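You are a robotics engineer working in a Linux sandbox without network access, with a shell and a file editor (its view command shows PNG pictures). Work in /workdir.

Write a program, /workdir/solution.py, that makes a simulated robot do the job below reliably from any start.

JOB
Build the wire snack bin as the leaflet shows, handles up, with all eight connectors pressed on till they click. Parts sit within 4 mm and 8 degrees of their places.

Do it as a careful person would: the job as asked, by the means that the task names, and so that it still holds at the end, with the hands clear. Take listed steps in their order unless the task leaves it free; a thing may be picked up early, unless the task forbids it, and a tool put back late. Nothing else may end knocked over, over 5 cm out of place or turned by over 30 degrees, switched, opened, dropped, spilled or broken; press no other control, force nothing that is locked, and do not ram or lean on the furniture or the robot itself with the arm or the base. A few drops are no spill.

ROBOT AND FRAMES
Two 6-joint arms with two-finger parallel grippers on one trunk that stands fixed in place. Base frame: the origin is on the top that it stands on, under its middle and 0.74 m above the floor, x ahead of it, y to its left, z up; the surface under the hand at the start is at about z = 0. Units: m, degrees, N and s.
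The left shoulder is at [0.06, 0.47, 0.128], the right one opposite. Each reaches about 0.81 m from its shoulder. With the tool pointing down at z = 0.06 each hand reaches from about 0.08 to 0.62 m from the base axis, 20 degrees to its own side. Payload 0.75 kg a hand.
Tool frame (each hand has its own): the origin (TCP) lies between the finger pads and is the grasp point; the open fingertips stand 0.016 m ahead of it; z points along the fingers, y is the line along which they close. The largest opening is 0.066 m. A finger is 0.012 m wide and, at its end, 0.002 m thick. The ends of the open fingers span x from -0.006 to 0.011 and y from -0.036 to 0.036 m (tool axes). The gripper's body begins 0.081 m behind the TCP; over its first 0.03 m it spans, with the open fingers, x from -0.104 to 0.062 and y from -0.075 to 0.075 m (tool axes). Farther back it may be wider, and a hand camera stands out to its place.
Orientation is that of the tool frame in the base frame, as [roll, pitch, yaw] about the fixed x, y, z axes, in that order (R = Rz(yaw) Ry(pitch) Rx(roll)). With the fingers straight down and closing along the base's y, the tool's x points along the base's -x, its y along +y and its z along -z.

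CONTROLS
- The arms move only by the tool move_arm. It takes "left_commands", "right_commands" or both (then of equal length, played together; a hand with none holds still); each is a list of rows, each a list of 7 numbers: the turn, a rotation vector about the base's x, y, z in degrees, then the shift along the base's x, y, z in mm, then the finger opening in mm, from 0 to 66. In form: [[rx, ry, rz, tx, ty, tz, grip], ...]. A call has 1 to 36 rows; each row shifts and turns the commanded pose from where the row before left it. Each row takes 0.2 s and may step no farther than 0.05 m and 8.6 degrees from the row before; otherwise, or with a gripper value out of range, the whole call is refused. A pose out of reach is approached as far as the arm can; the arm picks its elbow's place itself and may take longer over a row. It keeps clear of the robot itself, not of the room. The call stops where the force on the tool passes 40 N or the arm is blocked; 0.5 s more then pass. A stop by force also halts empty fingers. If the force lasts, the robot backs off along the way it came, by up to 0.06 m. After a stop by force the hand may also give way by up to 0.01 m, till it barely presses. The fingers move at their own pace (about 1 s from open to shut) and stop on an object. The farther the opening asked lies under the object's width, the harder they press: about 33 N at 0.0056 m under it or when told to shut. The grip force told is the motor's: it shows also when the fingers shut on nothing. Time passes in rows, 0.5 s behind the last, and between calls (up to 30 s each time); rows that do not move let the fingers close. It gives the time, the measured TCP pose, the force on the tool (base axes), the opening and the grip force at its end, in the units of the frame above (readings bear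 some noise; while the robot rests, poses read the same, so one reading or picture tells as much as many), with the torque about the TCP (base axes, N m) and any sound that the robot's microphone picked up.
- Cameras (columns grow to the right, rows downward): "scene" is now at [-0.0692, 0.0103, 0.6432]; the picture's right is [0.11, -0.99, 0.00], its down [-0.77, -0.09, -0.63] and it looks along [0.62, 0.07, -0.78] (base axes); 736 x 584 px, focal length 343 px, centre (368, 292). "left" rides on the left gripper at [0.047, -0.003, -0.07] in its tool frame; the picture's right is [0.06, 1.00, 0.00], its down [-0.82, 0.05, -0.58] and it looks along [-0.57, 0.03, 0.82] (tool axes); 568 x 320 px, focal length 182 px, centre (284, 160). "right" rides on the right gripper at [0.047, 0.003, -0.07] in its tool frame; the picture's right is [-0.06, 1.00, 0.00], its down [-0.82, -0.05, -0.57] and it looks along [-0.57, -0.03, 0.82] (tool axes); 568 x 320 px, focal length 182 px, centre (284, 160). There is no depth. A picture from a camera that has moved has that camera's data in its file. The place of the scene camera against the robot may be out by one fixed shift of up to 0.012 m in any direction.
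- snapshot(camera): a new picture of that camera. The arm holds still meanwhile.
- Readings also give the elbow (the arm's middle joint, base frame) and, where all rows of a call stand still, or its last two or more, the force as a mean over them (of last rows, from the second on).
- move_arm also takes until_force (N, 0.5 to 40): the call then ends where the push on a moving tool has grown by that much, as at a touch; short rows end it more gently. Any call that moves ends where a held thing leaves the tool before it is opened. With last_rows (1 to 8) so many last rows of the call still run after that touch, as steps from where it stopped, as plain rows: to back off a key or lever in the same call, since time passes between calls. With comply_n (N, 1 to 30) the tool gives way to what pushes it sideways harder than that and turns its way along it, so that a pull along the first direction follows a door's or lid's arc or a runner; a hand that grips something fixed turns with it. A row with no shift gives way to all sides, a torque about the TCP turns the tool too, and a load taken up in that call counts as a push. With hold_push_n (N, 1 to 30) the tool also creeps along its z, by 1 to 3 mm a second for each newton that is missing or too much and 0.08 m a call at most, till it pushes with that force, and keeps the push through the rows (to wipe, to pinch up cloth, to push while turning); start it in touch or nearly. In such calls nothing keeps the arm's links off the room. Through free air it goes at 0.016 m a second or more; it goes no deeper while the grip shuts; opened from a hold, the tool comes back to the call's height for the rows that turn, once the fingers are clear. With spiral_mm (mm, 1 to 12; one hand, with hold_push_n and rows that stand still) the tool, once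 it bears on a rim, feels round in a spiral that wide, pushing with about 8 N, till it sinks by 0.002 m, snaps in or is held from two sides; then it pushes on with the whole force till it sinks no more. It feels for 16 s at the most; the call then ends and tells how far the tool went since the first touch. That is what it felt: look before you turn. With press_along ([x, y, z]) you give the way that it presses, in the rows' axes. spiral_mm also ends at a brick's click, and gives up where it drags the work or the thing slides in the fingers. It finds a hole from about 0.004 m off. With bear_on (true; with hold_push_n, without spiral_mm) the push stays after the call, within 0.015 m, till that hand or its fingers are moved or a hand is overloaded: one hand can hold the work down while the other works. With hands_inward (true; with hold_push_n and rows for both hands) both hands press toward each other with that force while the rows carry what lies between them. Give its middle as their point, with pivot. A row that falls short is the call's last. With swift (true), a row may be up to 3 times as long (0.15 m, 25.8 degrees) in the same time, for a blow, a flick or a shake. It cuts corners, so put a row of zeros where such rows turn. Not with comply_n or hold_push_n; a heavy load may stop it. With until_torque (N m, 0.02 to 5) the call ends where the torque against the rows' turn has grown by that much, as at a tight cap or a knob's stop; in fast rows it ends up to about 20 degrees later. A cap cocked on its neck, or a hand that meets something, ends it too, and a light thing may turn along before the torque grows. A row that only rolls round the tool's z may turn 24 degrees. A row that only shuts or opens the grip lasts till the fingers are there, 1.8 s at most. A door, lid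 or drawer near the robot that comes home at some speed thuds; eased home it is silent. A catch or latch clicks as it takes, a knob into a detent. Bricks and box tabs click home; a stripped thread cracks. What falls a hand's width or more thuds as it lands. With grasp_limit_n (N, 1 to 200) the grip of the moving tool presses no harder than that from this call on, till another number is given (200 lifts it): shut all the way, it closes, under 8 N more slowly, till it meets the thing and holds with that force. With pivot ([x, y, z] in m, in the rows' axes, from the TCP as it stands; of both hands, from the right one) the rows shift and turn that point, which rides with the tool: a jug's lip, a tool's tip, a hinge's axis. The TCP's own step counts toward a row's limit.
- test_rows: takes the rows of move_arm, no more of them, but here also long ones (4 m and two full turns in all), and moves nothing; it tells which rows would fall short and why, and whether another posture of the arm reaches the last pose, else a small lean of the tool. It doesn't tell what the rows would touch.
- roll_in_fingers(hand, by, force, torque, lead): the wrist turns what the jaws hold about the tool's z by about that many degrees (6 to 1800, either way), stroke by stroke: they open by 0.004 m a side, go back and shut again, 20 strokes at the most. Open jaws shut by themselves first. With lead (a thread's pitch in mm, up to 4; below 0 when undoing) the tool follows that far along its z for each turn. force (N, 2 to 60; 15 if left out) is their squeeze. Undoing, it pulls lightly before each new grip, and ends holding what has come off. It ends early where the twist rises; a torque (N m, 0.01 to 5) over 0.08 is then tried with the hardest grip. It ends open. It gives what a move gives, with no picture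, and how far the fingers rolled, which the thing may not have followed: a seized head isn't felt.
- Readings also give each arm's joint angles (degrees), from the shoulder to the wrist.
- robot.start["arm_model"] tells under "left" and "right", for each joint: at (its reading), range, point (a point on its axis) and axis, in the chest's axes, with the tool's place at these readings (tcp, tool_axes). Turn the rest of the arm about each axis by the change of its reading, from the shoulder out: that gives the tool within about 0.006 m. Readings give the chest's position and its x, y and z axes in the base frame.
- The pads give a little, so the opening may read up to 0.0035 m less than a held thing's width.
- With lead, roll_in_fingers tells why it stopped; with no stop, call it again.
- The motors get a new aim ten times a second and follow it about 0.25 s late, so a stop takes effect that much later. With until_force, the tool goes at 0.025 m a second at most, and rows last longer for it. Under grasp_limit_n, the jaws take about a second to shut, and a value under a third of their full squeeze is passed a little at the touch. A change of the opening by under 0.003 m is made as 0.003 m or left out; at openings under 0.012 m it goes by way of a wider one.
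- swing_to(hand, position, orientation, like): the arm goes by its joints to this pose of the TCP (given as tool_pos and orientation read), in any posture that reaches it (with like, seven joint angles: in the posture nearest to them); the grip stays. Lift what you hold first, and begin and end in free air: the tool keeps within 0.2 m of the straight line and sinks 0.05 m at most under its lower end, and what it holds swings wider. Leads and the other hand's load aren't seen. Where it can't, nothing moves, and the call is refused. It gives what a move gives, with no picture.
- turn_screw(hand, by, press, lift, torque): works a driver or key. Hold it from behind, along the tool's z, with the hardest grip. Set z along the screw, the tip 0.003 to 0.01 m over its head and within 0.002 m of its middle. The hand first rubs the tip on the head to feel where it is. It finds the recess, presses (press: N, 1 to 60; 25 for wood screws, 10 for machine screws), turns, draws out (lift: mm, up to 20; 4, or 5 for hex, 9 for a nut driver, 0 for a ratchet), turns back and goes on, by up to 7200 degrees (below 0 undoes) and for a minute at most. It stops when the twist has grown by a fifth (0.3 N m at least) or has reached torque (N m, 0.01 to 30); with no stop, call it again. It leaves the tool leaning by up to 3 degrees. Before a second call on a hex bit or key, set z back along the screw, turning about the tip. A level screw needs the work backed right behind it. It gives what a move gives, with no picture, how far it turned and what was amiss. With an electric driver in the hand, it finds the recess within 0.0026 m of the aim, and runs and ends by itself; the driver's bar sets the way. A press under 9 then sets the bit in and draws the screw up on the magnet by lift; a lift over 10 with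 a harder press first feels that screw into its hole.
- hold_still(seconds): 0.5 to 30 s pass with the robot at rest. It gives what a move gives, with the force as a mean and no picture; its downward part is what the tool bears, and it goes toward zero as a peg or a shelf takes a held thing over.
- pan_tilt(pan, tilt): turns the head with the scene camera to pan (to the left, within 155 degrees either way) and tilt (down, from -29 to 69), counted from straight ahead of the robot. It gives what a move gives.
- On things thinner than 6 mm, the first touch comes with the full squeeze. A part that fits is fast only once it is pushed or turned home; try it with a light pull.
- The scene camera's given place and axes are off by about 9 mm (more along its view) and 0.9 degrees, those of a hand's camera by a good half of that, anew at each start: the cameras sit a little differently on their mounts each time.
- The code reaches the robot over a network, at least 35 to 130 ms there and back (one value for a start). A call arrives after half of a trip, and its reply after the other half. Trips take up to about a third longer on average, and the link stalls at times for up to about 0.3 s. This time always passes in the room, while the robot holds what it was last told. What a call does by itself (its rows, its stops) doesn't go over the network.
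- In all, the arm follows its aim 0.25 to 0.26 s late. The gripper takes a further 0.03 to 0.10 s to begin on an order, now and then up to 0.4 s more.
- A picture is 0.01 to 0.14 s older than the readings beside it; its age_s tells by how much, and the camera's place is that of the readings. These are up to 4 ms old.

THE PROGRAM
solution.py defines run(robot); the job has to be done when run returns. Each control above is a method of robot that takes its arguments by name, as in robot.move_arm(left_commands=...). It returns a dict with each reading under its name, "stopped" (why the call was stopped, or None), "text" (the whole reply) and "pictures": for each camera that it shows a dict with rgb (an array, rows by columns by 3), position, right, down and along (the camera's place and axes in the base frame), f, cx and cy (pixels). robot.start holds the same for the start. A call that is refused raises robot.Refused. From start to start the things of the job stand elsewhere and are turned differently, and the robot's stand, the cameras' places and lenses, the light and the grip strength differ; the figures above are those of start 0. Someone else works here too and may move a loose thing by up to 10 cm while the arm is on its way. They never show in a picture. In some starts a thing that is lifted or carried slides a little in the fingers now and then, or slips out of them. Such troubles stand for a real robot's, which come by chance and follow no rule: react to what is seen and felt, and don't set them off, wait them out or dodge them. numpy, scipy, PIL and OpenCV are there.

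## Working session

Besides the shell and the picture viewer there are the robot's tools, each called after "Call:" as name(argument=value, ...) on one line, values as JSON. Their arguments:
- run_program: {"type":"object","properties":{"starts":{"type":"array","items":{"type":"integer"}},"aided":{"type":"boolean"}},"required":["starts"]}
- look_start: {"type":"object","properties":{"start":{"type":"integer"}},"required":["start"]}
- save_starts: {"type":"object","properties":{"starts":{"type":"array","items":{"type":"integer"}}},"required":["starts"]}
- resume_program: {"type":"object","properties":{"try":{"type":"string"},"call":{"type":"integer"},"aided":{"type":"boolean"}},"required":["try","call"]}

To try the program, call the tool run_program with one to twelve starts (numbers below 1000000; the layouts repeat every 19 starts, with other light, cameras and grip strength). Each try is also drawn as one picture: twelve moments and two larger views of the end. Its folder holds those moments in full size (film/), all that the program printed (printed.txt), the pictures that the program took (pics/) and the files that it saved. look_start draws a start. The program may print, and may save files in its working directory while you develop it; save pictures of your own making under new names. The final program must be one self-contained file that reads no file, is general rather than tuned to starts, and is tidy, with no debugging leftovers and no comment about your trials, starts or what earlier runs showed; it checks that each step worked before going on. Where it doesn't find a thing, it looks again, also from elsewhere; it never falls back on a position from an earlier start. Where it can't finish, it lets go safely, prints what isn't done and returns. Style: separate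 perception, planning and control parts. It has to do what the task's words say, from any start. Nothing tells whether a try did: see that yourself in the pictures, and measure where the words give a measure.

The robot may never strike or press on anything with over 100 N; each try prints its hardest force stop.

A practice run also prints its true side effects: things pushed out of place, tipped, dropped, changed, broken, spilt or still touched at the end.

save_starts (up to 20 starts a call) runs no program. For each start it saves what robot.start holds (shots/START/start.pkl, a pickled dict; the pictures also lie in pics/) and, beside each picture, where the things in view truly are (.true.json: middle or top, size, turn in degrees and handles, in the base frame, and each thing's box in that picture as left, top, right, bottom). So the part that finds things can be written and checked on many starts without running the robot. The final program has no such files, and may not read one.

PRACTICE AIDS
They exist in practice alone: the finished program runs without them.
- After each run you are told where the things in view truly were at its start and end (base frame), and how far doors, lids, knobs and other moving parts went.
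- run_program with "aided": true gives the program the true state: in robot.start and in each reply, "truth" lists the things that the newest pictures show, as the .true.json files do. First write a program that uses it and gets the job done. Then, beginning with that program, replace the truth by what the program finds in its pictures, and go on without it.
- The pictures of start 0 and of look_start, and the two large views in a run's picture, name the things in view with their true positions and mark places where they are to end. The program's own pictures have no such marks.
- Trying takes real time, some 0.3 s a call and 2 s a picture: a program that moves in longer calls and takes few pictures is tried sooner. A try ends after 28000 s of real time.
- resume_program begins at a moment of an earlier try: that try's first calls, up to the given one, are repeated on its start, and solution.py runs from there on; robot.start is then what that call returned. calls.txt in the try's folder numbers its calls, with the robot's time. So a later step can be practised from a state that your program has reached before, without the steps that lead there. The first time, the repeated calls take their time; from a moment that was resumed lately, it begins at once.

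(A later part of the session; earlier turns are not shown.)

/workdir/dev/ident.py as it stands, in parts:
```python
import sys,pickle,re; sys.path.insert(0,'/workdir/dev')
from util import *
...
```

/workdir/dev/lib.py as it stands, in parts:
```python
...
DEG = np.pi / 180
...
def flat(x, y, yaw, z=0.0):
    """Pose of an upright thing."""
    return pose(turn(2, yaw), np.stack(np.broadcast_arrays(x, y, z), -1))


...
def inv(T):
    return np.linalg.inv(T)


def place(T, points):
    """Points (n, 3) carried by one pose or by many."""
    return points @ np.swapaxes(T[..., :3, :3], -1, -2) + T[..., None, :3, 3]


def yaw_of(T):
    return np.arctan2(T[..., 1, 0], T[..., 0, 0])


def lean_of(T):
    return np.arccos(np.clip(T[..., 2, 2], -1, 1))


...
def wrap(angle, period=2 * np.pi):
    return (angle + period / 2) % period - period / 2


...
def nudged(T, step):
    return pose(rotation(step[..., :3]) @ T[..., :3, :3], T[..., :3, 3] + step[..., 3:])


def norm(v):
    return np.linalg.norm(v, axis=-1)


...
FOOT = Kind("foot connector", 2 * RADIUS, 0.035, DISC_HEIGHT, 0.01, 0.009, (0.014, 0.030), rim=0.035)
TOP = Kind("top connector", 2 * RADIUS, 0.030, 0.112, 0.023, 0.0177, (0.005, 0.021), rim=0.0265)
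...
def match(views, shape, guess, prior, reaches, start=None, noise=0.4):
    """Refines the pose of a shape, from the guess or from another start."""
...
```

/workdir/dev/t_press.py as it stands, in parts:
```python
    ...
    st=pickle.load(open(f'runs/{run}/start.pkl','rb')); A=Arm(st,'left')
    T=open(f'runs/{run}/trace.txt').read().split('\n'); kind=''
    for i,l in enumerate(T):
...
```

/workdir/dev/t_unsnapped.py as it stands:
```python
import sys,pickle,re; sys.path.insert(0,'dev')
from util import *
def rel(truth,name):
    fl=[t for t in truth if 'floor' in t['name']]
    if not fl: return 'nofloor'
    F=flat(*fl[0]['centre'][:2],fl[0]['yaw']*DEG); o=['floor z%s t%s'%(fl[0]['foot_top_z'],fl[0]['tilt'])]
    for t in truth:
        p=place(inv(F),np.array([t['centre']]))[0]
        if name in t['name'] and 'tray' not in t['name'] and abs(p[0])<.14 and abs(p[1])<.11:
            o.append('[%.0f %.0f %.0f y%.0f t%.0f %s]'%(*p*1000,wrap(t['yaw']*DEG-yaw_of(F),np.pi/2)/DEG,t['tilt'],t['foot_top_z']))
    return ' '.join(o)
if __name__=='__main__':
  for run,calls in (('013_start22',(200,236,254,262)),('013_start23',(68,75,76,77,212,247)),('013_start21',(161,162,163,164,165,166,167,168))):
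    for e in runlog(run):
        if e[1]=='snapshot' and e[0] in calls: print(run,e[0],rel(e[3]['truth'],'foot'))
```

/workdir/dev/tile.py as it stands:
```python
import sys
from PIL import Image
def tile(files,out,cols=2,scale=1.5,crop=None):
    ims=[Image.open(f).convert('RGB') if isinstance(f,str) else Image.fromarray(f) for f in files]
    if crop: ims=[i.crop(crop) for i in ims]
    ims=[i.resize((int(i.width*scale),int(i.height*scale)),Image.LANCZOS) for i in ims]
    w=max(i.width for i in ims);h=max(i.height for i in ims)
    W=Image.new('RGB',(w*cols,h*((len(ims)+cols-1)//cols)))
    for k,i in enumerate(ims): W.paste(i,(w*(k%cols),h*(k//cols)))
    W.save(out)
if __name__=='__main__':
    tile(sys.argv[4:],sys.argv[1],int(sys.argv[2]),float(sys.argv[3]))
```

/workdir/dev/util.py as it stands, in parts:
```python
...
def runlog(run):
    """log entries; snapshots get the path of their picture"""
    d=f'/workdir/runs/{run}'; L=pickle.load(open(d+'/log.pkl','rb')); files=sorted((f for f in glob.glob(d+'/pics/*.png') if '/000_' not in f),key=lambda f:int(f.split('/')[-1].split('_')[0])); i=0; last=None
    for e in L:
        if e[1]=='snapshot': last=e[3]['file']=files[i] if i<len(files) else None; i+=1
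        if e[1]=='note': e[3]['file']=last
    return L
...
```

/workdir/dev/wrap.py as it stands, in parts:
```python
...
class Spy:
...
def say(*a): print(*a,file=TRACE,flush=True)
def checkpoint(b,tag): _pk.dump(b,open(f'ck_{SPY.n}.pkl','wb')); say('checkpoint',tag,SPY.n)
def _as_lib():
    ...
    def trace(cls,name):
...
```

```bash
cd /workdir && cat > dev/seg.sh <<'P'
#!/bin/bash
# seg.sh RUN from to : trace lines between two call numbers
python - "$@" <<'Q'
import sys,re
r,a,b=sys.argv[1],int(sys.argv[2]),int(sys.argv[3]); n=0
for l in open(f'/workdir/runs/{r}/trace.txt'):
    m=re.match(r'[ !]*(\d+) ',l)
    if m: n=int(m[1])
    if a<=n<=b and 'checkpoint' not in l: print(re.sub(r' +',' ',re.sub(r'wall \d+ cpu.*','',l.rstrip()))[:int(sys.argv[4]) if len(sys.argv)>4 else 150])
Q
P
chmod +x dev/seg.sh; dev/seg.sh 014_start22 52 102; python - <<'P'
import sys; sys.path.insert(0,'/workdir/dev')
from t_unsnapped import *
for run in '014_start22','014_start23','014_start39','014_start44','014_start45':
    T=open(f'runs/{run}/trace.txt').read().split('\n'); calls=[int(T[i].split()[0]) for i in range(len(T)-3) if 'sight_connector left' in T[i] and ' take ' in T[i+1] and 'press' in T[i+2]]
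    for e in runlog(run):
        if e[1]=='snapshot' and e[0] in calls: print(run,e[0],re.sub(r' \[0.0\d*, 0.0\d*\]','',rel(e[3]['truth'],'foot')))
P
```

```text
 52 sight_floor scene#21 True [-0.01 -0.02 0.04] cost 49 n 1
 52 sight_floor left#22 False [0. 0. 0.] cost 49 n 1
 52 sight_held_connector left#22 True [ 0.93 -1.01 2.19 -0.21 0.4 0.42]
52 sink left foot connector 
 53 [-0.22 0.31 -0.24 -0.54 -0.23 21.96] F [ 4.4 -3. -0.7] w 34.7
 54 [-0.15 -0.08 -0.14 -0.22 0.52 18.94] F [ 4.2 -2.1 -0.6] w 34.7
 55 [-0.23 -0.65 0.3 0.76 -0.32 15.6 ] F [ 3.1 -2.6 0.5] w 34.7
 56 [-0.18 -0.71 0.44 -0.26 0.46 11.96] F [ 4.8 -2.4 -0.3] w 34.7
 57 [-0.24 -1.23 0.28 0. 0.21 8.37] F [ 3.5 -3. 0.1] w 34.7
 58 [-0.69 -1.74 0. -0.15 -0.23 7.68] F [ 3.3 -2. 3.3] w 34.7
 59 [-0.97 -2.18 0.24 -0.23 -0.24 7.14] F [ 2.8 -0.4 5. ] w 34.7
 60 [-1.02 -2.33 0.31 -0.33 -0.16 6.16] F [ 1.3 -1.2 6.9] w 34.7
 61 [-1.21 -2.76 0.47 -0.16 -0.16 5.61] F [ 2.5 -1.2 7.5] w 34.7
 62 [-1.51 -3.24 0.68 -0.05 -0.34 5.18] F [ 1.1 -0.6 9.8] w 34.7
62 press left 
 63 [-1.49 -3.21 0.68 -0.29 -0.18 5.08] F [ 3.7 -1.1 14.5] w 34.7
 64 [-1.49 -3.21 0.68 -0.3 -0.17 5.03] F [ 2.6 0.2 18.3] w 34.7
 65 [-1.65 -3.26 0.75 -0.23 -0.04 4.97] F [ 2.7 -0.7 19.6] w 34.7
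 66 [-1.72 -3.4 0.78 -0.06 -0.13 5.03] F [ 0.1 -0.1 19.7] w 34.7
 67 [-1.8 -3.54 0.74 -0.2 0. 4.64] F [ 2.9 -1.7 21.8] w 34.7
 68 [-1.8 -3.53 0.73 -0.29 -0.16 4.53] F [-0.9 1.3 19.1] w 34.7
 69 [-1.89 -3.5 0.72 -0.29 -0.25 4.52] F [ 1.4 -0.7 3.5] w 34.7
69 let_go left 
 70 [-1.91 -3.61 0.78 -0.11 0. 3.62] F [ 2. -1.5 0.2] w 47.7
 71 [-1.76 -3.65 0.56 11.13 3.19 45. ] F [-0.3 -1.3 -1.8] w 47.7
71 tamp foot connector 
71 sink left foot connector 
 72 [-0.11 0.16 0.25 0.85 1.48 18.59] F [-4. 2.8 0.1] w 17.7
 73 [ 0.13 0.52 0.15 -0.3 0.2 16.96] F [-1.6 1.6 0.9] w 17.7
 74 [ 0.29 0.87 -0.06 -0.91 0.01 12.46] F [-3. 1.8 0.8] w 17.7
 75 [ 0.47 1.19 -0.11 -0.46 -0.51 8.41] F [-4. 1.7 -0.8] w 17.7
 76 [ 0.6 1.43 -0.09 -0.07 -0.56 5.43] F [-2.9 2. 0.4] w 17.7
 77 [ 0.5 1.38 -0.19 1.05 -0.68 4.83] F [-4.4 1. 2.7] w 18.0
 78 [ 0.36 1.38 -0.2 2.3 -2.2 3.7 ] F [-2.2 0.4 5.3] w 18.0
78 press left 
 79 [-0.01 1.24 -0.1 2.9 -3.64 3.01] F [ 0.5 -0.9 10.2] w 18.3
 80 [-0.13 1.2 -0.2 2.3 -5.4 1.72] F [ 3.1 -3.7 14.7] w 18.6
 81 [-0.12 1.27 -0.24 2.21 -5.38 -0.37] F [ 3.3 -4.7 20.2] w 18.6
 82 [-0.26 1.23 -0.24 2.36 -5.38 -0.19] F [ 3.2 -1.8 27.7] w 18.3
 83 [-0.3 1.17 -0.2 2.68 -5.45 -0.32] F [ 6.3 -3.2 32.2] w 18.3
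 84 [-0.3 1.15 -0.19 2.83 -5.36 -0.31] F [ 0.9 0.1 27.3] w 18.3
 85 [-0.35 1.08 -0.16 3.16 -5.59 -0.41] F [ 1.3 -0.8 4.4] w 18.0
 86 [-0.23 1.03 -0.31 4.24 -6.41 18.98] F [-0.1 0.2 -2. ] w 17.7
 87 [-1.67 -3.38 -0.01 7.73 3.29 22.2 ] F [ 4.2 -3.2 -0.2] w 47.7
 88 sight_connector left#23 False [0. 0. 0. 0. 0. 0.]
88 take left 
95 press left 
 96 [ 0.09 0.07 4.29 0.47 -0.24 4.2 ] F [-1.6 2.4 12.1] w 35.3
 97 [0.13 0.12 4.35 0.1 0.23 3.42] F [ 0.5 1.7 18.7] w 35.0
 ! 98 heard: snap
 98 [ 0.11 0.1 4.28 -0.01 0.28 2.93] F [-2.5 1.7 17.6] w 35.0
 99 [ 0.13 0.13 4.31 -0.47 0.45 1.72] F [ 3.2 0.5 20.8] w 35.0
 100 [ 0.07 0.21 4.47 -0.08 0.81 1.35] F [-0.2 -0.6 -1.9] w 34.7
100 let_go left 
 101 [0.07 0.15 4.45 0.02 0.82 1.29] F [0.3 0.4 1.4] w 47.7
 102 [-0.01 -0.02 4.2 14.44 4.39 44.07] F [-0.2 -0.8 -1.8] w 47.7
 BIN [ 1.4 -3.3 7.8] f[-110 75 24 y2 t1]
102 next_seat 
102 drag_floor 
014_start22 88 floor z[0.0, 0.016] t0 [-108 74 25 y-1 t6]
014_start22 183 floor z[0.0, 0.016] t0 [-111 75 24 y-2 t0] [-109 -77 25 y0 t5]
014_start23 208 floor z[0.0, 0.016] t0 [-110 -76 24 y-1 t1] [108 76 26 y1 t6] [111 -75 24 y2 t0] [-110 75 24 y1 t1]
014_start23 243 floor z[0.0, 0.016] t0 [-109 -76 24 y-1 t1] [108 76 25 y1 t5] [111 -75 24 y2 t0] [-111 74 24 y2 t1]
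014_start39 186 floor z[0.0, 0.016] t0 [-109 75 24 y0 t2] [-114 -75 27 y0 t12] [110 74 24 y-1 t1] [109 -76 24 y-2 t0]
014_start39 221 floor z[0.0, 0.016] t0 [-109 75 24 y0 t2] [-110 -77 25 y0 t7] [110 74 24 y-1 t1] [110 -76 24 y-2 t0]
014_start44 199 floor z[0.0, 0.016] t0 [-111 73 26 y1 t8] [109 75 24 y-1 t0]
014_start45 169 floor z[0.0, 0.016] t0 [-110 76 24 y2 t0] [110 74 24 y-2 t0] [-109 -74 28 y1 t5]
```

```bash
cd /workdir && cat > dev/t_heldc.py <<'P'
import sys,pickle,re; sys.path.insert(0,'/workdir/dev')
from util import *
rows=[]
for run in sys.argv[1:]:
    L=runlog(run); T=open(f'runs/{run}/trace.txt').read().split('\n')
    snapsL=[e for e in L if e[1]=='snapshot']
    for i,l in enumerate(T):
        m=re.match(r' *(\d+) sight_held_connector left#(\d+) (\w+) \[(.*)\]',l)
        if not m: continue
        idx=int(m[2]); d=[e[3] for e in L if e[1]=='view' and e[2]==idx][-1]; truth=snapsL[idx-1][3]['truth']
        name,held=d['load']['left']; kind=FOOT if 'foot' in name else TOP
        corr=np.array(m[4].split(),float)*np.r_[[DEG]*3,[.001]*3]
        B=d['tool']['left']@held; A=d['tool']['left']@nudged(held,corr)
        fl=[t for t in truth if 'floor' in t['name']]; cs=[t for t in truth if name in t['name']]
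        if not fl or not cs: continue
        F=flat(*fl[0]['centre'][:2],fl[0]['yaw']*DEG)
        if abs(wrap(yaw_of(F)-yaw_of(d['floor'])))>np.pi/2: F=F@flat(0,0,np.pi)
        mid=lambda X:place(inv(d['floor'])@X,np.array([[0,0,kind.height/2]]))[0]
        c=min(cs,key=lambda t:norm(place(inv(F),np.array([t['centre']]))[0]-mid(B))); p=place(inv(F),np.array([c['centre']]))[0]
        ye=lambda X:wrap(yaw_of(X)-yaw_of(d['floor'])-(c['yaw']*DEG-yaw_of(F)),np.pi/2)/DEG
        j=next(k for k in range(i,len(T)) if re.match(r'\d+ (press|lift|line_up|clear)',T[k])); k=next(k for k in range(j,len(T)) if 'let_go' in T[k] or k==len(T)-1)
        last=re.findall(r'\[(.*?)\]',T[j-1]); ok=any('snap' in x for x in T[i:k])
        rows.append((kind is FOOT,m[3]=='True',c['tilt']-lean_of(B)/DEG,c['tilt']-lean_of(A)/DEG,ye(B),ye(A),*(mid(B)-p)*1000,*(mid(A)-p)*1000))
        if kind is FOOT: print(run[-2:],m[1],m[3][0],'tilt true %d bef %.1f aft %.1f'%(c['tilt'],lean_of(B)/DEG,lean_of(A)/DEG),'yaw %.1f %.1f'%(ye(B),ye(A)),'pos',((mid(B)-p)*1000).round(1),((mid(A)-p)*1000).round(1),'| end',np.array(last[0].split(),float).round(1) if last else '','OK' if ok else 'stuck')
R=np.array(rows,float)
for f in 1,0: print('foot' if f else 'top','rms',np.sqrt((R[(R[:,0]==f)&(R[:,1]==1),2:]**2).mean(0)).round(2))
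P
python dev/t_heldc.py 014_start{22,23,39,43,44,45,48} 013_start{19,21,22,23} | sed 's/  */ /g'
```

```text
22 52 T tilt true 2 bef 2.0 aft 3.0 yaw 1.1 -1.3 pos [ 0.8 -0.8 0.7] [ 0.8 -1.2 0.4] | end [-1.5 -3.2 0.7 -0. -0.3 5.2] stuck
22 145 T tilt true 2 bef 1.7 aft 2.4 yaw -0.1 1.9 pos [ 2.5 -0.7 0.9] [ 2.1 -1. 0.5] | end [-1. -0.5 -0.6 0.7 -1. 4.6] stuck
22 209 T tilt true 0 bef 0.4 aft 1.2 yaw 0.9 1.1 pos [0.6 0.6 0.1] [ 0.7 0.7 -0.2] | end [-0.3 -0.1 -0. 0.1 0.2 5.9] stuck
22 253 T tilt true 0 bef 0.3 aft 0.5 yaw -0.2 -1.8 pos [ 1.2 -0.5 0.5] [ 0.7 -0.5 -0.5] | end [ 0. -1. 0. 1.5 -0.9 3.8] OK
23 57 T tilt true 0 bef 0.1 aft 0.9 yaw 2.1 1.4 pos [-0.6 2.2 1.1] [-0.8 2.1 0.6] | end [-0.4 -0.4 0.3 0.7 -0.4 5.6] stuck
23 115 T tilt true 0 bef 0.7 aft 0.4 yaw -0.5 -1.6 pos [0.6 2.1 1.1] [0.4 1.4 0.5] | end [-0.6 -0.8 0. 2.4 -0.1 5.2] OK
23 143 T tilt true 1 bef 1.1 aft 1.6 yaw -1.5 -1.2 pos [ 0.6 -0.8 0.8] [-0.5 -0.8 0.2] | end [-0.5 -0.5 0.4 1.1 -1.6 4. ] OK
23 170 F tilt true 1 bef 0.9 aft 0.9 yaw 1.5 1.5 pos [ 0.8 -0.3 -1. ] [ 0.8 -0.3 -1. ] | end [-0.1 0.3 -1.3 1.6 -0.4 5.1] stuck
39 55 T tilt true 0 bef 0.4 aft 0.6 yaw -2.1 0.9 pos [ 0.7 -0. 0.3] [1. 0.2 0. ] | end [-0.2 -0.3 0.2 0.5 0.9 5.1] OK
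39 96 F tilt true 0 bef 0.2 aft 0.2 yaw 0.9 0.9 pos [ 1.4 -1.8 1.2] [ 1.4 -1.8 1.2] | end [-0.1 -0.3 -0.2 0.3 -0.1 6. ] OK
39 123 T tilt true 1 bef 1.0 aft 1.3 yaw -1.6 -1.2 pos [0.2 0.1 0.7] [0.2 0.2 0.2] | end [-0.5 -0. -0.2 0.3 -0.2 5.4] OK
39 149 T tilt true 0 bef 0.1 aft 0.7 yaw 0.1 2.1 pos [ 0.7 0. -0.7] [ 0.2 -0.1 -0.7] | end [ 0.3 0.6 -0.4 1.7 -0.9 5.2] stuck
43 62 T tilt true 1 bef 1.1 aft 1.4 yaw 1.9 1.3 pos [0.7 0.7 0.6] [0.3 1.2 0.2] | end [ 0.3 -0.4 0.1 0.8 -0. 5.6] OK
43 119 T tilt true 0 bef 0.5 aft 0.4 yaw -0.5 -0.4 pos [ 0.1 -0.6 -0.4] [ 0.3 -0.2 -0.2] | end [-0.6 -0.4 -0. 1.2 -0.2 5.5] OK
43 148 T tilt true 2 bef 0.8 aft 3.5 yaw -0.5 1.4 pos [-0.3 2.2 -0.4] [-0.2 1.2 0.4] | end [ 0.1 -0.1 0.1 0. 0.4 6.3] OK
43 175 T tilt true 1 bef 0.7 aft 1.2 yaw -0.6 1.2 pos [-1.2 1.6 -0. ] [-0.5 1.2 -0.5] | end [ 0.1 -0.5 0.2 0.8 0.4 5.9] OK
44 58 F tilt true 2 bef 1.6 aft 1.6 yaw -1.0 -1.0 pos [0.3 0.4 0.1] [0.3 0.4 0.1] | end [-2.1 -2.9 -0.5 -0. -0.3 5.3] stuck
44 127 T tilt true 1 bef 0.9 aft 1.2 yaw -0.5 0.8 pos [0.7 1. 0. ] [ 0.7 1.3 -0.3] | end [-0.3 0. 0. 0. -0.2 5.2] OK
44 162 F tilt true 1 bef 0.7 aft 0.7 yaw -0.1 -0.1 pos [-0. -0.3 0.4] [-0. -0.3 0.4] | end [-0.2 0.4 -0.1 -0.2 0.2 6.5] stuck
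44 242 T tilt true 1 bef 0.6 aft 1.0 yaw -4.2 1.4 pos [ 0.3 -0.2 0.1] [ 0.4 0.2 -0.1] | end [-2.5 -1.4 -1. -0.3 -0.1 5.4] stuck
45 52 T tilt true 0 bef 0.5 aft 1.4 yaw 1.3 1.4 pos [-0.5 0.8 0.5] [-0.4 0.6 0.1] | end [ 0.1 -0.6 0.2 1.7 -0.6 4.9] stuck
45 108 T tilt true 1 bef 0.6 aft 1.6 yaw -1.0 1.5 pos [-2.5 0.5 0.6] [-1.8 0.1 0. ] | end [-0.5 -0.4 -0.3 1.2 -0.5 5.4] OK
45 135 T tilt true 2 bef 1.6 aft 2.3 yaw 1.3 -0.7 pos [ 2.6 -1. -0.2] [ 1.5 -0.9 -0.5] | end [-1.8 -1.8 0.8 -0.3 0.1 5.9] stuck
45 211 T tilt true 1 bef 0.6 aft 1.7 yaw 0.6 2.0 pos [-0.3 0.5 0.7] [0.2 0.3 0.2] | end [-0.2 -0.2 -0.1 0.2 0. 5.8] OK
45 214 T tilt true 1 bef 0.4 aft 0.4 yaw 1.8 0.9 pos [0.2 1. 0.3] [0.3 1. 0.3] | end [-0.2 -0.2 -0.1 0.2 0. 5.8] OK
48 53 F tilt true 1 bef 0.5 aft 0.5 yaw -0.7 -0.7 pos [-0.3 -1.7 0.8] [-0.3 -1.7 0.8] | end [ 0.5 1.6 -0.1 -0.8 -0.6 6.2] OK
48 99 F tilt true 1 bef 1.2 aft 1.2 yaw 0.5 0.5 pos [ 0.6 -0. 0.3] [ 0.6 -0. 0.3] | end [-0.5 -0.5 -0. 1. -0.2 4.9] OK
48 127 T tilt true 1 bef 0.8 aft 1.3 yaw -0.6 0.9 pos [ 0.8 -0.7 -0.1] [ 0.5 -0.6 0. ] | end [-0.1 -0.3 -0. -0.1 -0.8 6.3] OK
48 153 T tilt true 1 bef 0.7 aft 0.9 yaw 0.1 0.9 pos [ 1.3 -0.1 -0.8] [ 0.9 -0.2 -0.9] | end [-0.2 -0.2 0.4 0.3 -0.4 5.4] stuck
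19 52 T tilt true 3 bef 1.6 aft 2.4 yaw -1.2 -2.0 pos [3.8 0.6 3.6] [ 2.3 1. -0.2] | end [-0.8 -1.6 0.4 0.7 0.4 6.7] OK
19 96 T tilt true 0 bef 0.2 aft 1.9 yaw -0.9 0.0 pos [-0.3 0. -0.3] [-0. -0.4 0. ] | end [-0.4 -0.2 -0. 0.9 -0.4 6.1] stuck
19 138 T tilt true 1 bef 1.3 aft 1.4 yaw -0.9 0.6 pos [ 0.9 -1.4 0.5] [ 0.6 -1.1 0.3] | end [ 0.1 -0.3 0.3 -0.1 -0.4 5.4] OK
21 52 F tilt true 2 bef 2.1 aft 2.1 yaw 1.7 1.7 pos [-0.2 -2. 0.7] [-0.2 -2. 0.7] | end [-2.1 -2.4 0.7 -0. -0.2 5.6] OK
21 97 T tilt true 3 bef 1.2 aft 3.1 yaw -0.1 -2.2 pos [-0.8 2.4 4.7] [-0.7 1.1 0.1] | end [ 0.3 -1. 0.4 -1.2 1.3 5. ] OK
21 130 T tilt true 2 bef 1.5 aft 2.0 yaw -1.7 -1.6 pos [-0.7 -0.4 -0.1] [-0. -0.3 -0.6] | end [ 0.1 -0.7 0.1 0.9 -0.9 6. ] stuck
21 192 T tilt true 1 bef 0.5 aft 0.5 yaw 0.3 -1.5 pos [ 0.2 -0.9 0.2] [ 0.2 -0.9 -0.5] | end [ 0.3 0.1 -0.3 0.5 -1.1 6.9] OK
22 52 T tilt true 2 bef 2.3 aft 2.6 yaw -1.5 -1.4 pos [ 0.3 -0.9 -0.1] [ 0.1 -1.3 -0.6] | end [-0.8 -0.8 -0.7 0.5 -0.6 0.6] OK
22 110 T tilt true 2 bef 2.3 aft 2.9 yaw -1.0 -0.8 pos [ 2.8 -0.8 -0.3] [ 2.3 -1.2 -0.8] | end [-1.2 -0.3 -0.4 -0.4 -0.3 4.8] OK
22 141 T tilt true 1 bef 1.0 aft 2.2 yaw 0.8 -1.3 pos [ 1.6 1.3 -0.4] [ 1.4 1.7 -0.8] | end [ 0.2 -0.5 0.4 1.2 -0.4 5.7] OK
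22 168 T tilt true 1 bef 0.8 aft 1.0 yaw -0.2 -0.7 pos [1.2 0.4 0.4] [1. 1.1 0.1] | end [ 0.5 0.9 0.2 0.1 -0.4 6. ] stuck
23 54 T tilt true 0 bef 0.1 aft 0.7 yaw -0.4 1.3 pos [-0. 1.5 0.5] [-0.6 1.1 -0.1] | end [-0.3 -0. 0. -0.1 -0.6 6. ] stuck
23 126 T tilt true 0 bef 0.4 aft 0.8 yaw -0.5 -1.0 pos [ 0.6 1.5 -0.4] [-0.1 1. -0.3] | end [ 1.1 1.1 0.7 1.2 -1.3 6.4] OK
23 150 T tilt true 1 bef 1.0 aft 1.3 yaw -1.2 1.1 pos [2.8 1. 0.3] [1.2 1. 0. ] | end [ 0.4 0.8 -0.4 1.2 -1.4 5.6] OK
23 177 F tilt true 1 bef 0.7 aft 0.7 yaw -1.1 -1.1 pos [ 0.7 -0.5 -1.2] [ 0.7 -0.5 -1.2] | end [-0.5 -0.2 0.4 -0.1 -0.8 5. ] stuck
foot rms [0.53 0.73 1.27 1.33 1.35 1.08 1.12 0.96 0.97 0.41]
top rms [0.39 0.54 2.66 2.51 0.79 1.03 1.53 0.68 0.93 1.55]
```

```bash
cd /workdir && wc -l src/* && cat src/00_head.py src/10_geometry.py src/20_arm.py src/25_parts.py
```

```text
## 23:10 Dec 30
Rewrote 70_job.py (build/next_seat/bring_in/clear_hands/put_back, run()). Tight layouts: bin is turned by a wall (plan_drag/drag_grip). dev/expd.py = plain run with trace (checkpoint at each next_seat). Old src in src_bak_010.
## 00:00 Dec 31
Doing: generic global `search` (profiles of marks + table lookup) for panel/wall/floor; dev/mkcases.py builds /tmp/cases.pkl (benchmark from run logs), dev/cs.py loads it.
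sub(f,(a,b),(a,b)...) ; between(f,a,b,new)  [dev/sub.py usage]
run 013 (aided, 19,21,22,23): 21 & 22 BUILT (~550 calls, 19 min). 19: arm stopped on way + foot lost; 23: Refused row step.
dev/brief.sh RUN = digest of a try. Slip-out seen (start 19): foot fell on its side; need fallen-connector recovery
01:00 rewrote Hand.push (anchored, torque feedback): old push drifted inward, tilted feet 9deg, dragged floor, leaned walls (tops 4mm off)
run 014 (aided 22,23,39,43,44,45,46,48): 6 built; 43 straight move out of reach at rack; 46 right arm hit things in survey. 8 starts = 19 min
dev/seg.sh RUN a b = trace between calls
    13 src/00_head.py
   122 src/10_geometry.py
   146 src/20_arm.py
    84 src/25_parts.py
   220 src/30_vision.py
    48 src/32_fingers.py
    45 src/33_plan.py
    52 src/34_floor.py
    98 src/36_connectors.py
    64 src/37_panels.py
    71 src/40_calibration.py
   152 src/45_eyes.py
   441 src/50_planning.py
   150 src/60_control.py
   465 src/70_job.py
  2171 total
"""Builds the wire snack bin."""

from collections import Counter
from copy import copy
from dataclasses import dataclass
from functools import cache, partial
from itertools import product, takewhile

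import cv2
import numpy as np
from scipy.optimize import nnls
from scipy.spatial.distance import cdist
from scipy.spatial.transform import Rotation
# ---------------------------------------------------------------------------
# Geometry (metres and radians; a pose is a 4 x 4 matrix in the base frame)
# ---------------------------------------------------------------------------

DEG = np.pi / 180
UP = np.array([0.0, 0.0, 1.0])


def turn(axis, angle):
    """Rotation matrices about the x, y or z axis (0, 1, 2), for one angle or many."""
    angle = np.asarray(angle, float)
    i, j = (axis + 1) % 3, (axis + 2) % 3
    R = np.zeros(angle.shape + (3, 3))
    R[..., axis, axis] = 1
    R[..., i, i] = R[..., j, j] = np.cos(angle)
    R[..., j, i] = np.sin(angle)
    R[..., i, j] = -R[..., j, i]
    return R


def rotation(vector):
    return Rotation.from_rotvec(vector).as_matrix()


def rotvec(R):
    return Rotation.from_matrix(R).as_rotvec()


def pose(R=np.eye(3), t=(0, 0, 0)):
    R, t = np.asarray(R, float), np.asarray(t, float)
    T = np.zeros(np.broadcast_shapes(R.shape[:-2], t.shape[:-1]) + (4, 4))
    T[..., :3, :3], T[..., :3, 3], T[..., 3, 3] = R, t, 1
    return T


def flat(x, y, yaw, z=0.0):
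    """Pose of an upright thing."""
    return pose(turn(2, yaw), np.stack(np.broadcast_arrays(x, y, z), -1))


def shift(x=0.0, y=0.0, z=0.0):
    return pose(t=(x, y, z))


def inv(T):
    return np.linalg.inv(T)


def place(T, points):
    """Points (n, 3) carried by one pose or by many."""
    return points @ np.swapaxes(T[..., :3, :3], -1, -2) + T[..., None, :3, 3]


def yaw_of(T):
    return np.arctan2(T[..., 1, 0], T[..., 0, 0])


def lean_of(T):
    return np.arccos(np.clip(T[..., 2, 2], -1, 1))


def levelled(T, z=0.0):
    return flat(T[0, 3], T[1, 3], yaw_of(T), z)


def wrap(angle, period=2 * np.pi):
    return (angle + period / 2) % period - period / 2


def gap(A, B):
    """Turn (about its own origin) and shift that take pose A to pose B."""
    return np.concatenate([rotvec(B[..., :3, :3] @ np.swapaxes(A[..., :3, :3], -1, -2)),
                           B[..., :3, 3] - A[..., :3, 3]], -1)


def near(A, B, degrees, millimetres):
    way = gap(A, B)
    return norm(way[:3]) < degrees * DEG and norm(way[3:]) < millimetres / 1000


def nudged(T, step):
    return pose(rotation(step[..., :3]) @ T[..., :3, :3], T[..., :3, 3] + step[..., 3:])


def norm(v):
    return np.linalg.norm(v, axis=-1)


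def grid(*axes):
    """All combinations of the values, one row each."""
    return np.stack(np.meshgrid(*axes, indexing="ij"), -1).reshape(-1, len(axes))


def span(reach, step):
    return np.arange(-reach, reach + step / 2, step)


def leeway(turns, shifts, axes=np.eye(3)):
    """Information matrix of a pose that may be off by so many degrees and mm along the axes."""
    blocks = np.kron(np.eye(2), axes)
    spread = np.r_[np.ones(3) * turns * DEG, np.ones(3) * shifts / 1000]
    return blocks @ np.diag(spread ** -2.0) @ blocks.T


def about(information, lever):
    """An information matrix that holds for a point at `lever` from a pose, for the pose itself."""
    carry = np.eye(6)
    carry[3:, :3] = np.cross(lever, np.eye(3))
    return carry.T @ information @ carry


def scatter(T, information, count):
    """The pose, and others that are as far from it as its leeway makes likely."""
    steps = np.random.default_rng(0).multivariate_normal(np.zeros(6), inv(information), count)
    return [T, *(nudged(T, step) for step in steps)]


def pointing(heading, tilt):
    """Tool axes with the fingers down, tipped by `tilt` toward `heading`; the camera is below."""
    return turn(2, heading) @ turn(1, np.pi - np.asarray(tilt))


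class Arm:
    """Kinematics of one arm: as the motors read it, and as it truly is after calibration."""

    # joint offsets (6), give under gravity (2), tilt (2) and shift (3) of its foot,
    # turn (3) and shift (3) of its camera: how large each may be
    SPREAD = np.r_[np.array([1.0, 1.0, 1.0, 3.0, 2.5, 2.0]) * DEG, [0.08 * DEG] * 2,
                   [0.5 * DEG] * 2, [0.004] * 3, [0.7 * DEG] * 3, [0.005] * 3]
    WEIGHTS = np.array([8.0, 5.0, 3.5, 6.0])  # N: upper arm, two halves of the forearm, hand
    LIVE = [0, 1, 3, 4, 5, 6]  # the readings list a joint that this arm lacks

    def __init__(self, start, side):
        model = start["arm_model"][side]
        points = np.array(model["point"])[self.LIVE] + start["chest position"]
        self.side = side
        self.shoulder = points[1]
        up = np.sign(model["axis"][0][2])
        self.signs = np.array([up, 1, 1, up, 1, up])
        self.limits = np.sort(np.array(model["range"])[self.LIVE] * self.signs[:, None]) * DEG
        at = np.array(model["at"])[self.LIVE] * self.signs * DEG
        upper = (points[2] - points[1]) @ turn(2, at[0]) @ turn(1, at[1])
        self.upper = np.round(upper, 2) * [1, 0, 1]
        self.fore = round(norm(points[4] - points[2]), 2)
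        self.hand = round(norm(np.array(model["tcp"]) + start["chest position"] - points[4]), 2)
        self.told_mount = inv(self.read_tool(start)) @ camera_pose(start["pictures"][side])
        self.mount_count = 1
        self.errors = np.zeros(len(self.SPREAD))

    def read_tool(self, reply):
        angles = reply[self.side + "_orientation"]
        return pose(Rotation.from_euler("xyz", angles, degrees=True).as_matrix(),
                    reply[self.side + "_tool_pos"])

    def read_joints(self, reply):
        """The rounded joint readings, refined by the reading of the tool's pose."""
        q = np.array(reply[self.side + "_joint angles"])[self.LIVE] * self.signs * DEG
        T = self.chain(q)[0]
        slope = self.jacobian(q, T[:3, 3])
        weighed = slope.T @ leeway(0.06, 0.2)
        return q + np.linalg.solve(weighed @ slope + np.eye(6) / (0.03 * DEG) ** 2,
                                   weighed @ gap(T, self.read_tool(reply)))

    def chain(self, q):
        """Ideal tool pose, and a point on and the axis of each joint."""
        q = np.asarray(q)
        waist = turn(2, q[..., 0])
        fore = waist @ turn(1, q[..., 1] + q[..., 2])
        rolled = fore @ turn(2, q[..., 3])
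        R = rolled @ turn(1, q[..., 4]) @ turn(2, q[..., 5])
        elbow = self.shoulder + waist @ turn(1, q[..., 1]) @ self.upper
        wrist = elbow + self.fore * fore[..., 2]
        root = np.broadcast_to(self.shoulder, elbow.shape)
        points = np.stack([root, root, elbow, wrist, wrist, wrist], -2)
        axes = np.stack([waist[..., 2], waist[..., 1], waist[..., 1], fore[..., 2],
                         rolled[..., 1], R[..., 2]], -2)
        return pose(R, wrist + self.hand * R[..., 2]), points, axes

    def solve(self, T, near=None):
        """Ideal joint angles for tool poses, and by how much (rad) they stay inside the limits."""
        d = T[..., :3, 3] - self.hand * T[..., :3, 2] - self.shoulder
        a, b, far = norm(self.upper), self.fore, norm(d)
        crook = np.arctan2(self.upper[0], self.upper[2])
        cosine = (far ** 2 - a * a - b * b) / (2 * a * b)
        bend = np.arccos(np.clip(cosine, -1, 1))
        q0 = np.arctan2(d[..., 1], d[..., 0])
        q1 = (np.arctan2(norm(d[..., :2]), d[..., 2]) - crook
              - np.arctan2(b * np.sin(bend), a + b * np.cos(bend)))
        q2 = bend + crook
        W = np.swapaxes(turn(2, q0) @ turn(1, q1 + q2), -1, -2) @ T[..., :3, :3]
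        q = np.stack([q0, q1, q2, np.arctan2(W[..., 1, 2], W[..., 0, 2]),
                      np.arccos(np.clip(W[..., 2, 2], -1, 1)),
                      np.arctan2(W[..., 2, 1], -W[..., 2, 0])], -1)
        if near is not None:
            q = near + wrap(q - near)
        room = np.minimum(q - self.limits[:, 0], self.limits[:, 1] - q).min(-1)
        stretch = np.where(cosine > 1, 1 - cosine, bend) - 8 * DEG
        return q, np.minimum(room, np.minimum(stretch, q[..., 4] - 10 * DEG))

    def jacobian(self, q, point):
        """Turn and shift of a point that rides on the tool, for each joint (6 x 6)."""
        _, points, axes = self.chain(q)
        return np.c_[axes, np.cross(axes, point - points)].T

    def gravity(self, q):
        """Torque of the arm's own weight on its shoulder and elbow."""
        T, points, axes = self.chain(q)
        root, elbow, wrist = points[..., 1, :], points[..., 2, :], points[..., 3, :]
        centres = np.stack([0.3 * root + 0.7 * elbow, 0.7 * elbow + 0.3 * wrist,
                            0.2 * elbow + 0.8 * wrist, 0.55 * wrist + 0.45 * T[..., :3, 3]], -2)
        out = (centres * np.cross(axes[..., 1, :], UP)[..., None, :]).sum(-1)
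        outs = (points[..., 1:3, :] * np.cross(axes[..., 1, :], UP)[..., None, :]).sum(-1)
        return np.stack([(out - outs[..., :1]) @ self.WEIGHTS,
                         (out - outs[..., 1:])[..., 1:] @ self.WEIGHTS[1:]], -1)

    def _bent(self, q, errors):
        bent = np.zeros(np.shape(q)) + errors[:6]
        bent[..., 1:3] += errors[6:8] * (self.gravity(q) - [6.0, 3.0])
        return bent

    def _footing(self, errors):
        R = turn(0, errors[8]) @ turn(1, errors[9])
        return pose(R, self.shoulder - R @ self.shoulder + errors[10:13])

    def tool(self, q, errors=None):
        """True tool pose at these readings."""
        errors = self.errors if errors is None else errors
        return self._footing(errors) @ self.chain(q + self._bent(q, errors))[0]

    def mount(self, errors=None):
        """True camera pose in the tool frame."""
        return nudged(self.told_mount, (self.errors if errors is None else errors)[13:])

    def note_mount(self, tool, camera):
        """Averages the noise out of the told place of the camera on the hand."""
        self.mount_count += 1
        self.told_mount = nudged(self.told_mount,
                                 gap(self.told_mount, inv(tool) @ camera) / self.mount_count)

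    def camera(self, told, errors=None):
        """True camera pose for the one that is told with a picture."""
        return self.tool(self.solve(told @ inv(self.told_mount))[0], errors) @ self.mount(errors)

    def joints(self, T, near=None):
        """Readings that put the true tool at T, and their room to the limits."""
        q, room = self.solve(inv(self._footing(self.errors)) @ T, near)
        q = q - self._bent(q, self.errors)
        inside = np.minimum(q - self.limits[:, 0], self.limits[:, 1] - q).min(-1)
        return q, np.minimum(room, np.minimum(inside, q[..., 2] - 20 * DEG))


class Mast:
    """The scene camera, whose told pose is off by a fixed turn and shift."""

    SPREAD = np.r_[[0.7 * DEG] * 3, [0.008] * 3]

    def __init__(self):
        self.errors = np.zeros(6)

    def camera(self, told, errors=None):
        return nudged(told, self.errors if errors is None else errors)


def camera_pose(picture):
    axes = np.array([picture["right"], picture["down"], picture["along"]]).T
    return pose(Rotation.from_matrix(axes).as_matrix(), picture["position"])


# ---------------------------------------------------------------------------
# The kit and the hand (each part's frame lies in the middle of its underside)
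# ---------------------------------------------------------------------------

STUDS = np.array([[0.11, 0.075, 0], [-0.11, 0.075, 0], [-0.11, -0.075, 0], [0.11, -0.075, 0]])
RADIUS = 0.018  # of the connectors and of the discs under the studs
DISC_HEIGHT = 0.006
STUD_HEIGHT = 0.016
WIRE = 0.002  # radius of the panels' frames, and half the width of the slots
TRAY = (0.27, 0.21, 0.011)
TRAY_FLOOR = 0.004
LEAFLET = (0.193, 0.42, 0.265)  # its board rises from the +x edge of its plate and leans back
LEAFLET_LEAN = 30 * DEG


@dataclass(frozen=True)
class Kind:
    name: str
    length: float
    height: float
    seat: float  # how high its underside sits in the finished bin
    engaged: float  # how far above that it first meets the parts below it
    caught: float  # and how far at the most when it rests on them after it has gone in
    slots: tuple = ()  # of a connector: the heights between which their sides run straight
    rim: float = 0.0  # of a connector: the height of its cylinder
    handle: float = 0.0  # of a panel: how far it rises above the top edge

    @property
    def opening(self):
        return 0.048 if self.slots else 0.03

    @property
    def backed(self):
        """In the tool frame: where the hand waits and looks before it grips such a part."""
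        return shift(z=-0.045 if self.slots else -0.07)

    @property
    def turns(self):
        """The turns that leave it looking the same."""
        return flat(0, 0, np.arange(0, 360, 90 if self.slots else 180) * DEG)


FOOT = Kind("foot connector", 2 * RADIUS, 0.035, DISC_HEIGHT, 0.01, 0.009, (0.014, 0.030), rim=0.035)
TOP = Kind("top connector", 2 * RADIUS, 0.030, 0.112, 0.023, 0.0177, (0.005, 0.021), rim=0.0265)
LONG = Kind("long panel", 0.214, 0.115, 0.02, 0.021, 0.0045, handle=0.023)
SHORT = Kind("short panel", 0.144, 0.115, 0.02, 0.021, 0.0045)
# The leaflet's steps. Connector n sits over stud n; wall n runs from stud n to the next.
STEPS = (FOOT, (0, 1, 2, 3)), (LONG, (0, 2)), (SHORT, (1, 3)), (TOP, (0, 1, 2, 3))


def seat_of(kind, index):
    """A part's place in the frame of the floor panel. A wall's y axis points out of the bin."""
    if kind.slots:
        return shift(*STUDS[index, :2], kind.seat)
    middle = (STUDS[index] + STUDS[(index + 1) % 4]) / 2
    return flat(*middle[:2], index * np.pi / 2, kind.seat)


@dataclass(eq=False)
class Part:
    kind: Kind
    pose: np.ndarray
    home: np.ndarray = None  # of a part in a hand: where it was taken from


WIDEST = 0.066
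# Balls (x, y, z, radius) in the tool frame; a finger's y counts outward from its pad.
FINGER_BALLS = np.array([
    [-1, 1, 14, 2], [6, 1, 14, 2], [-3, 4, 4, 4], [8, 4, 4, 4], [-5, 7, -8, 7], [10, 7, -8, 7],
    [-7, 12, -24, 11], [13, 12, -24, 11], [-10, 15, -44, 14], [20, 15, -44, 14],
    [-6, 14, -64, 14], [16, 14, -64, 14]]) / 1000
BODY_BALLS = np.array(
    [[x, y, -88, 17] for x in (-6, 16) for y in (-62, -31, 0, 31, 62)]
    + [[52, 0, -82, 14], [-82, -8, -116, 26], [-82, 8, -116, 26], [-45, 0, -122, 22],
       [0, 0, -120, 36], [0, 0, -160, 40], [0, 0, -200, 45]]) / 1000


def both_fingers(rows, opening):
    """Rows (x, y, z, ...) of one finger, set at this opening and mirrored for the other."""
    one = np.array(rows, float)
    one[:, 1] += opening / 2
    other = one.copy()
    other[:, 1] *= -1
    return one, other
```

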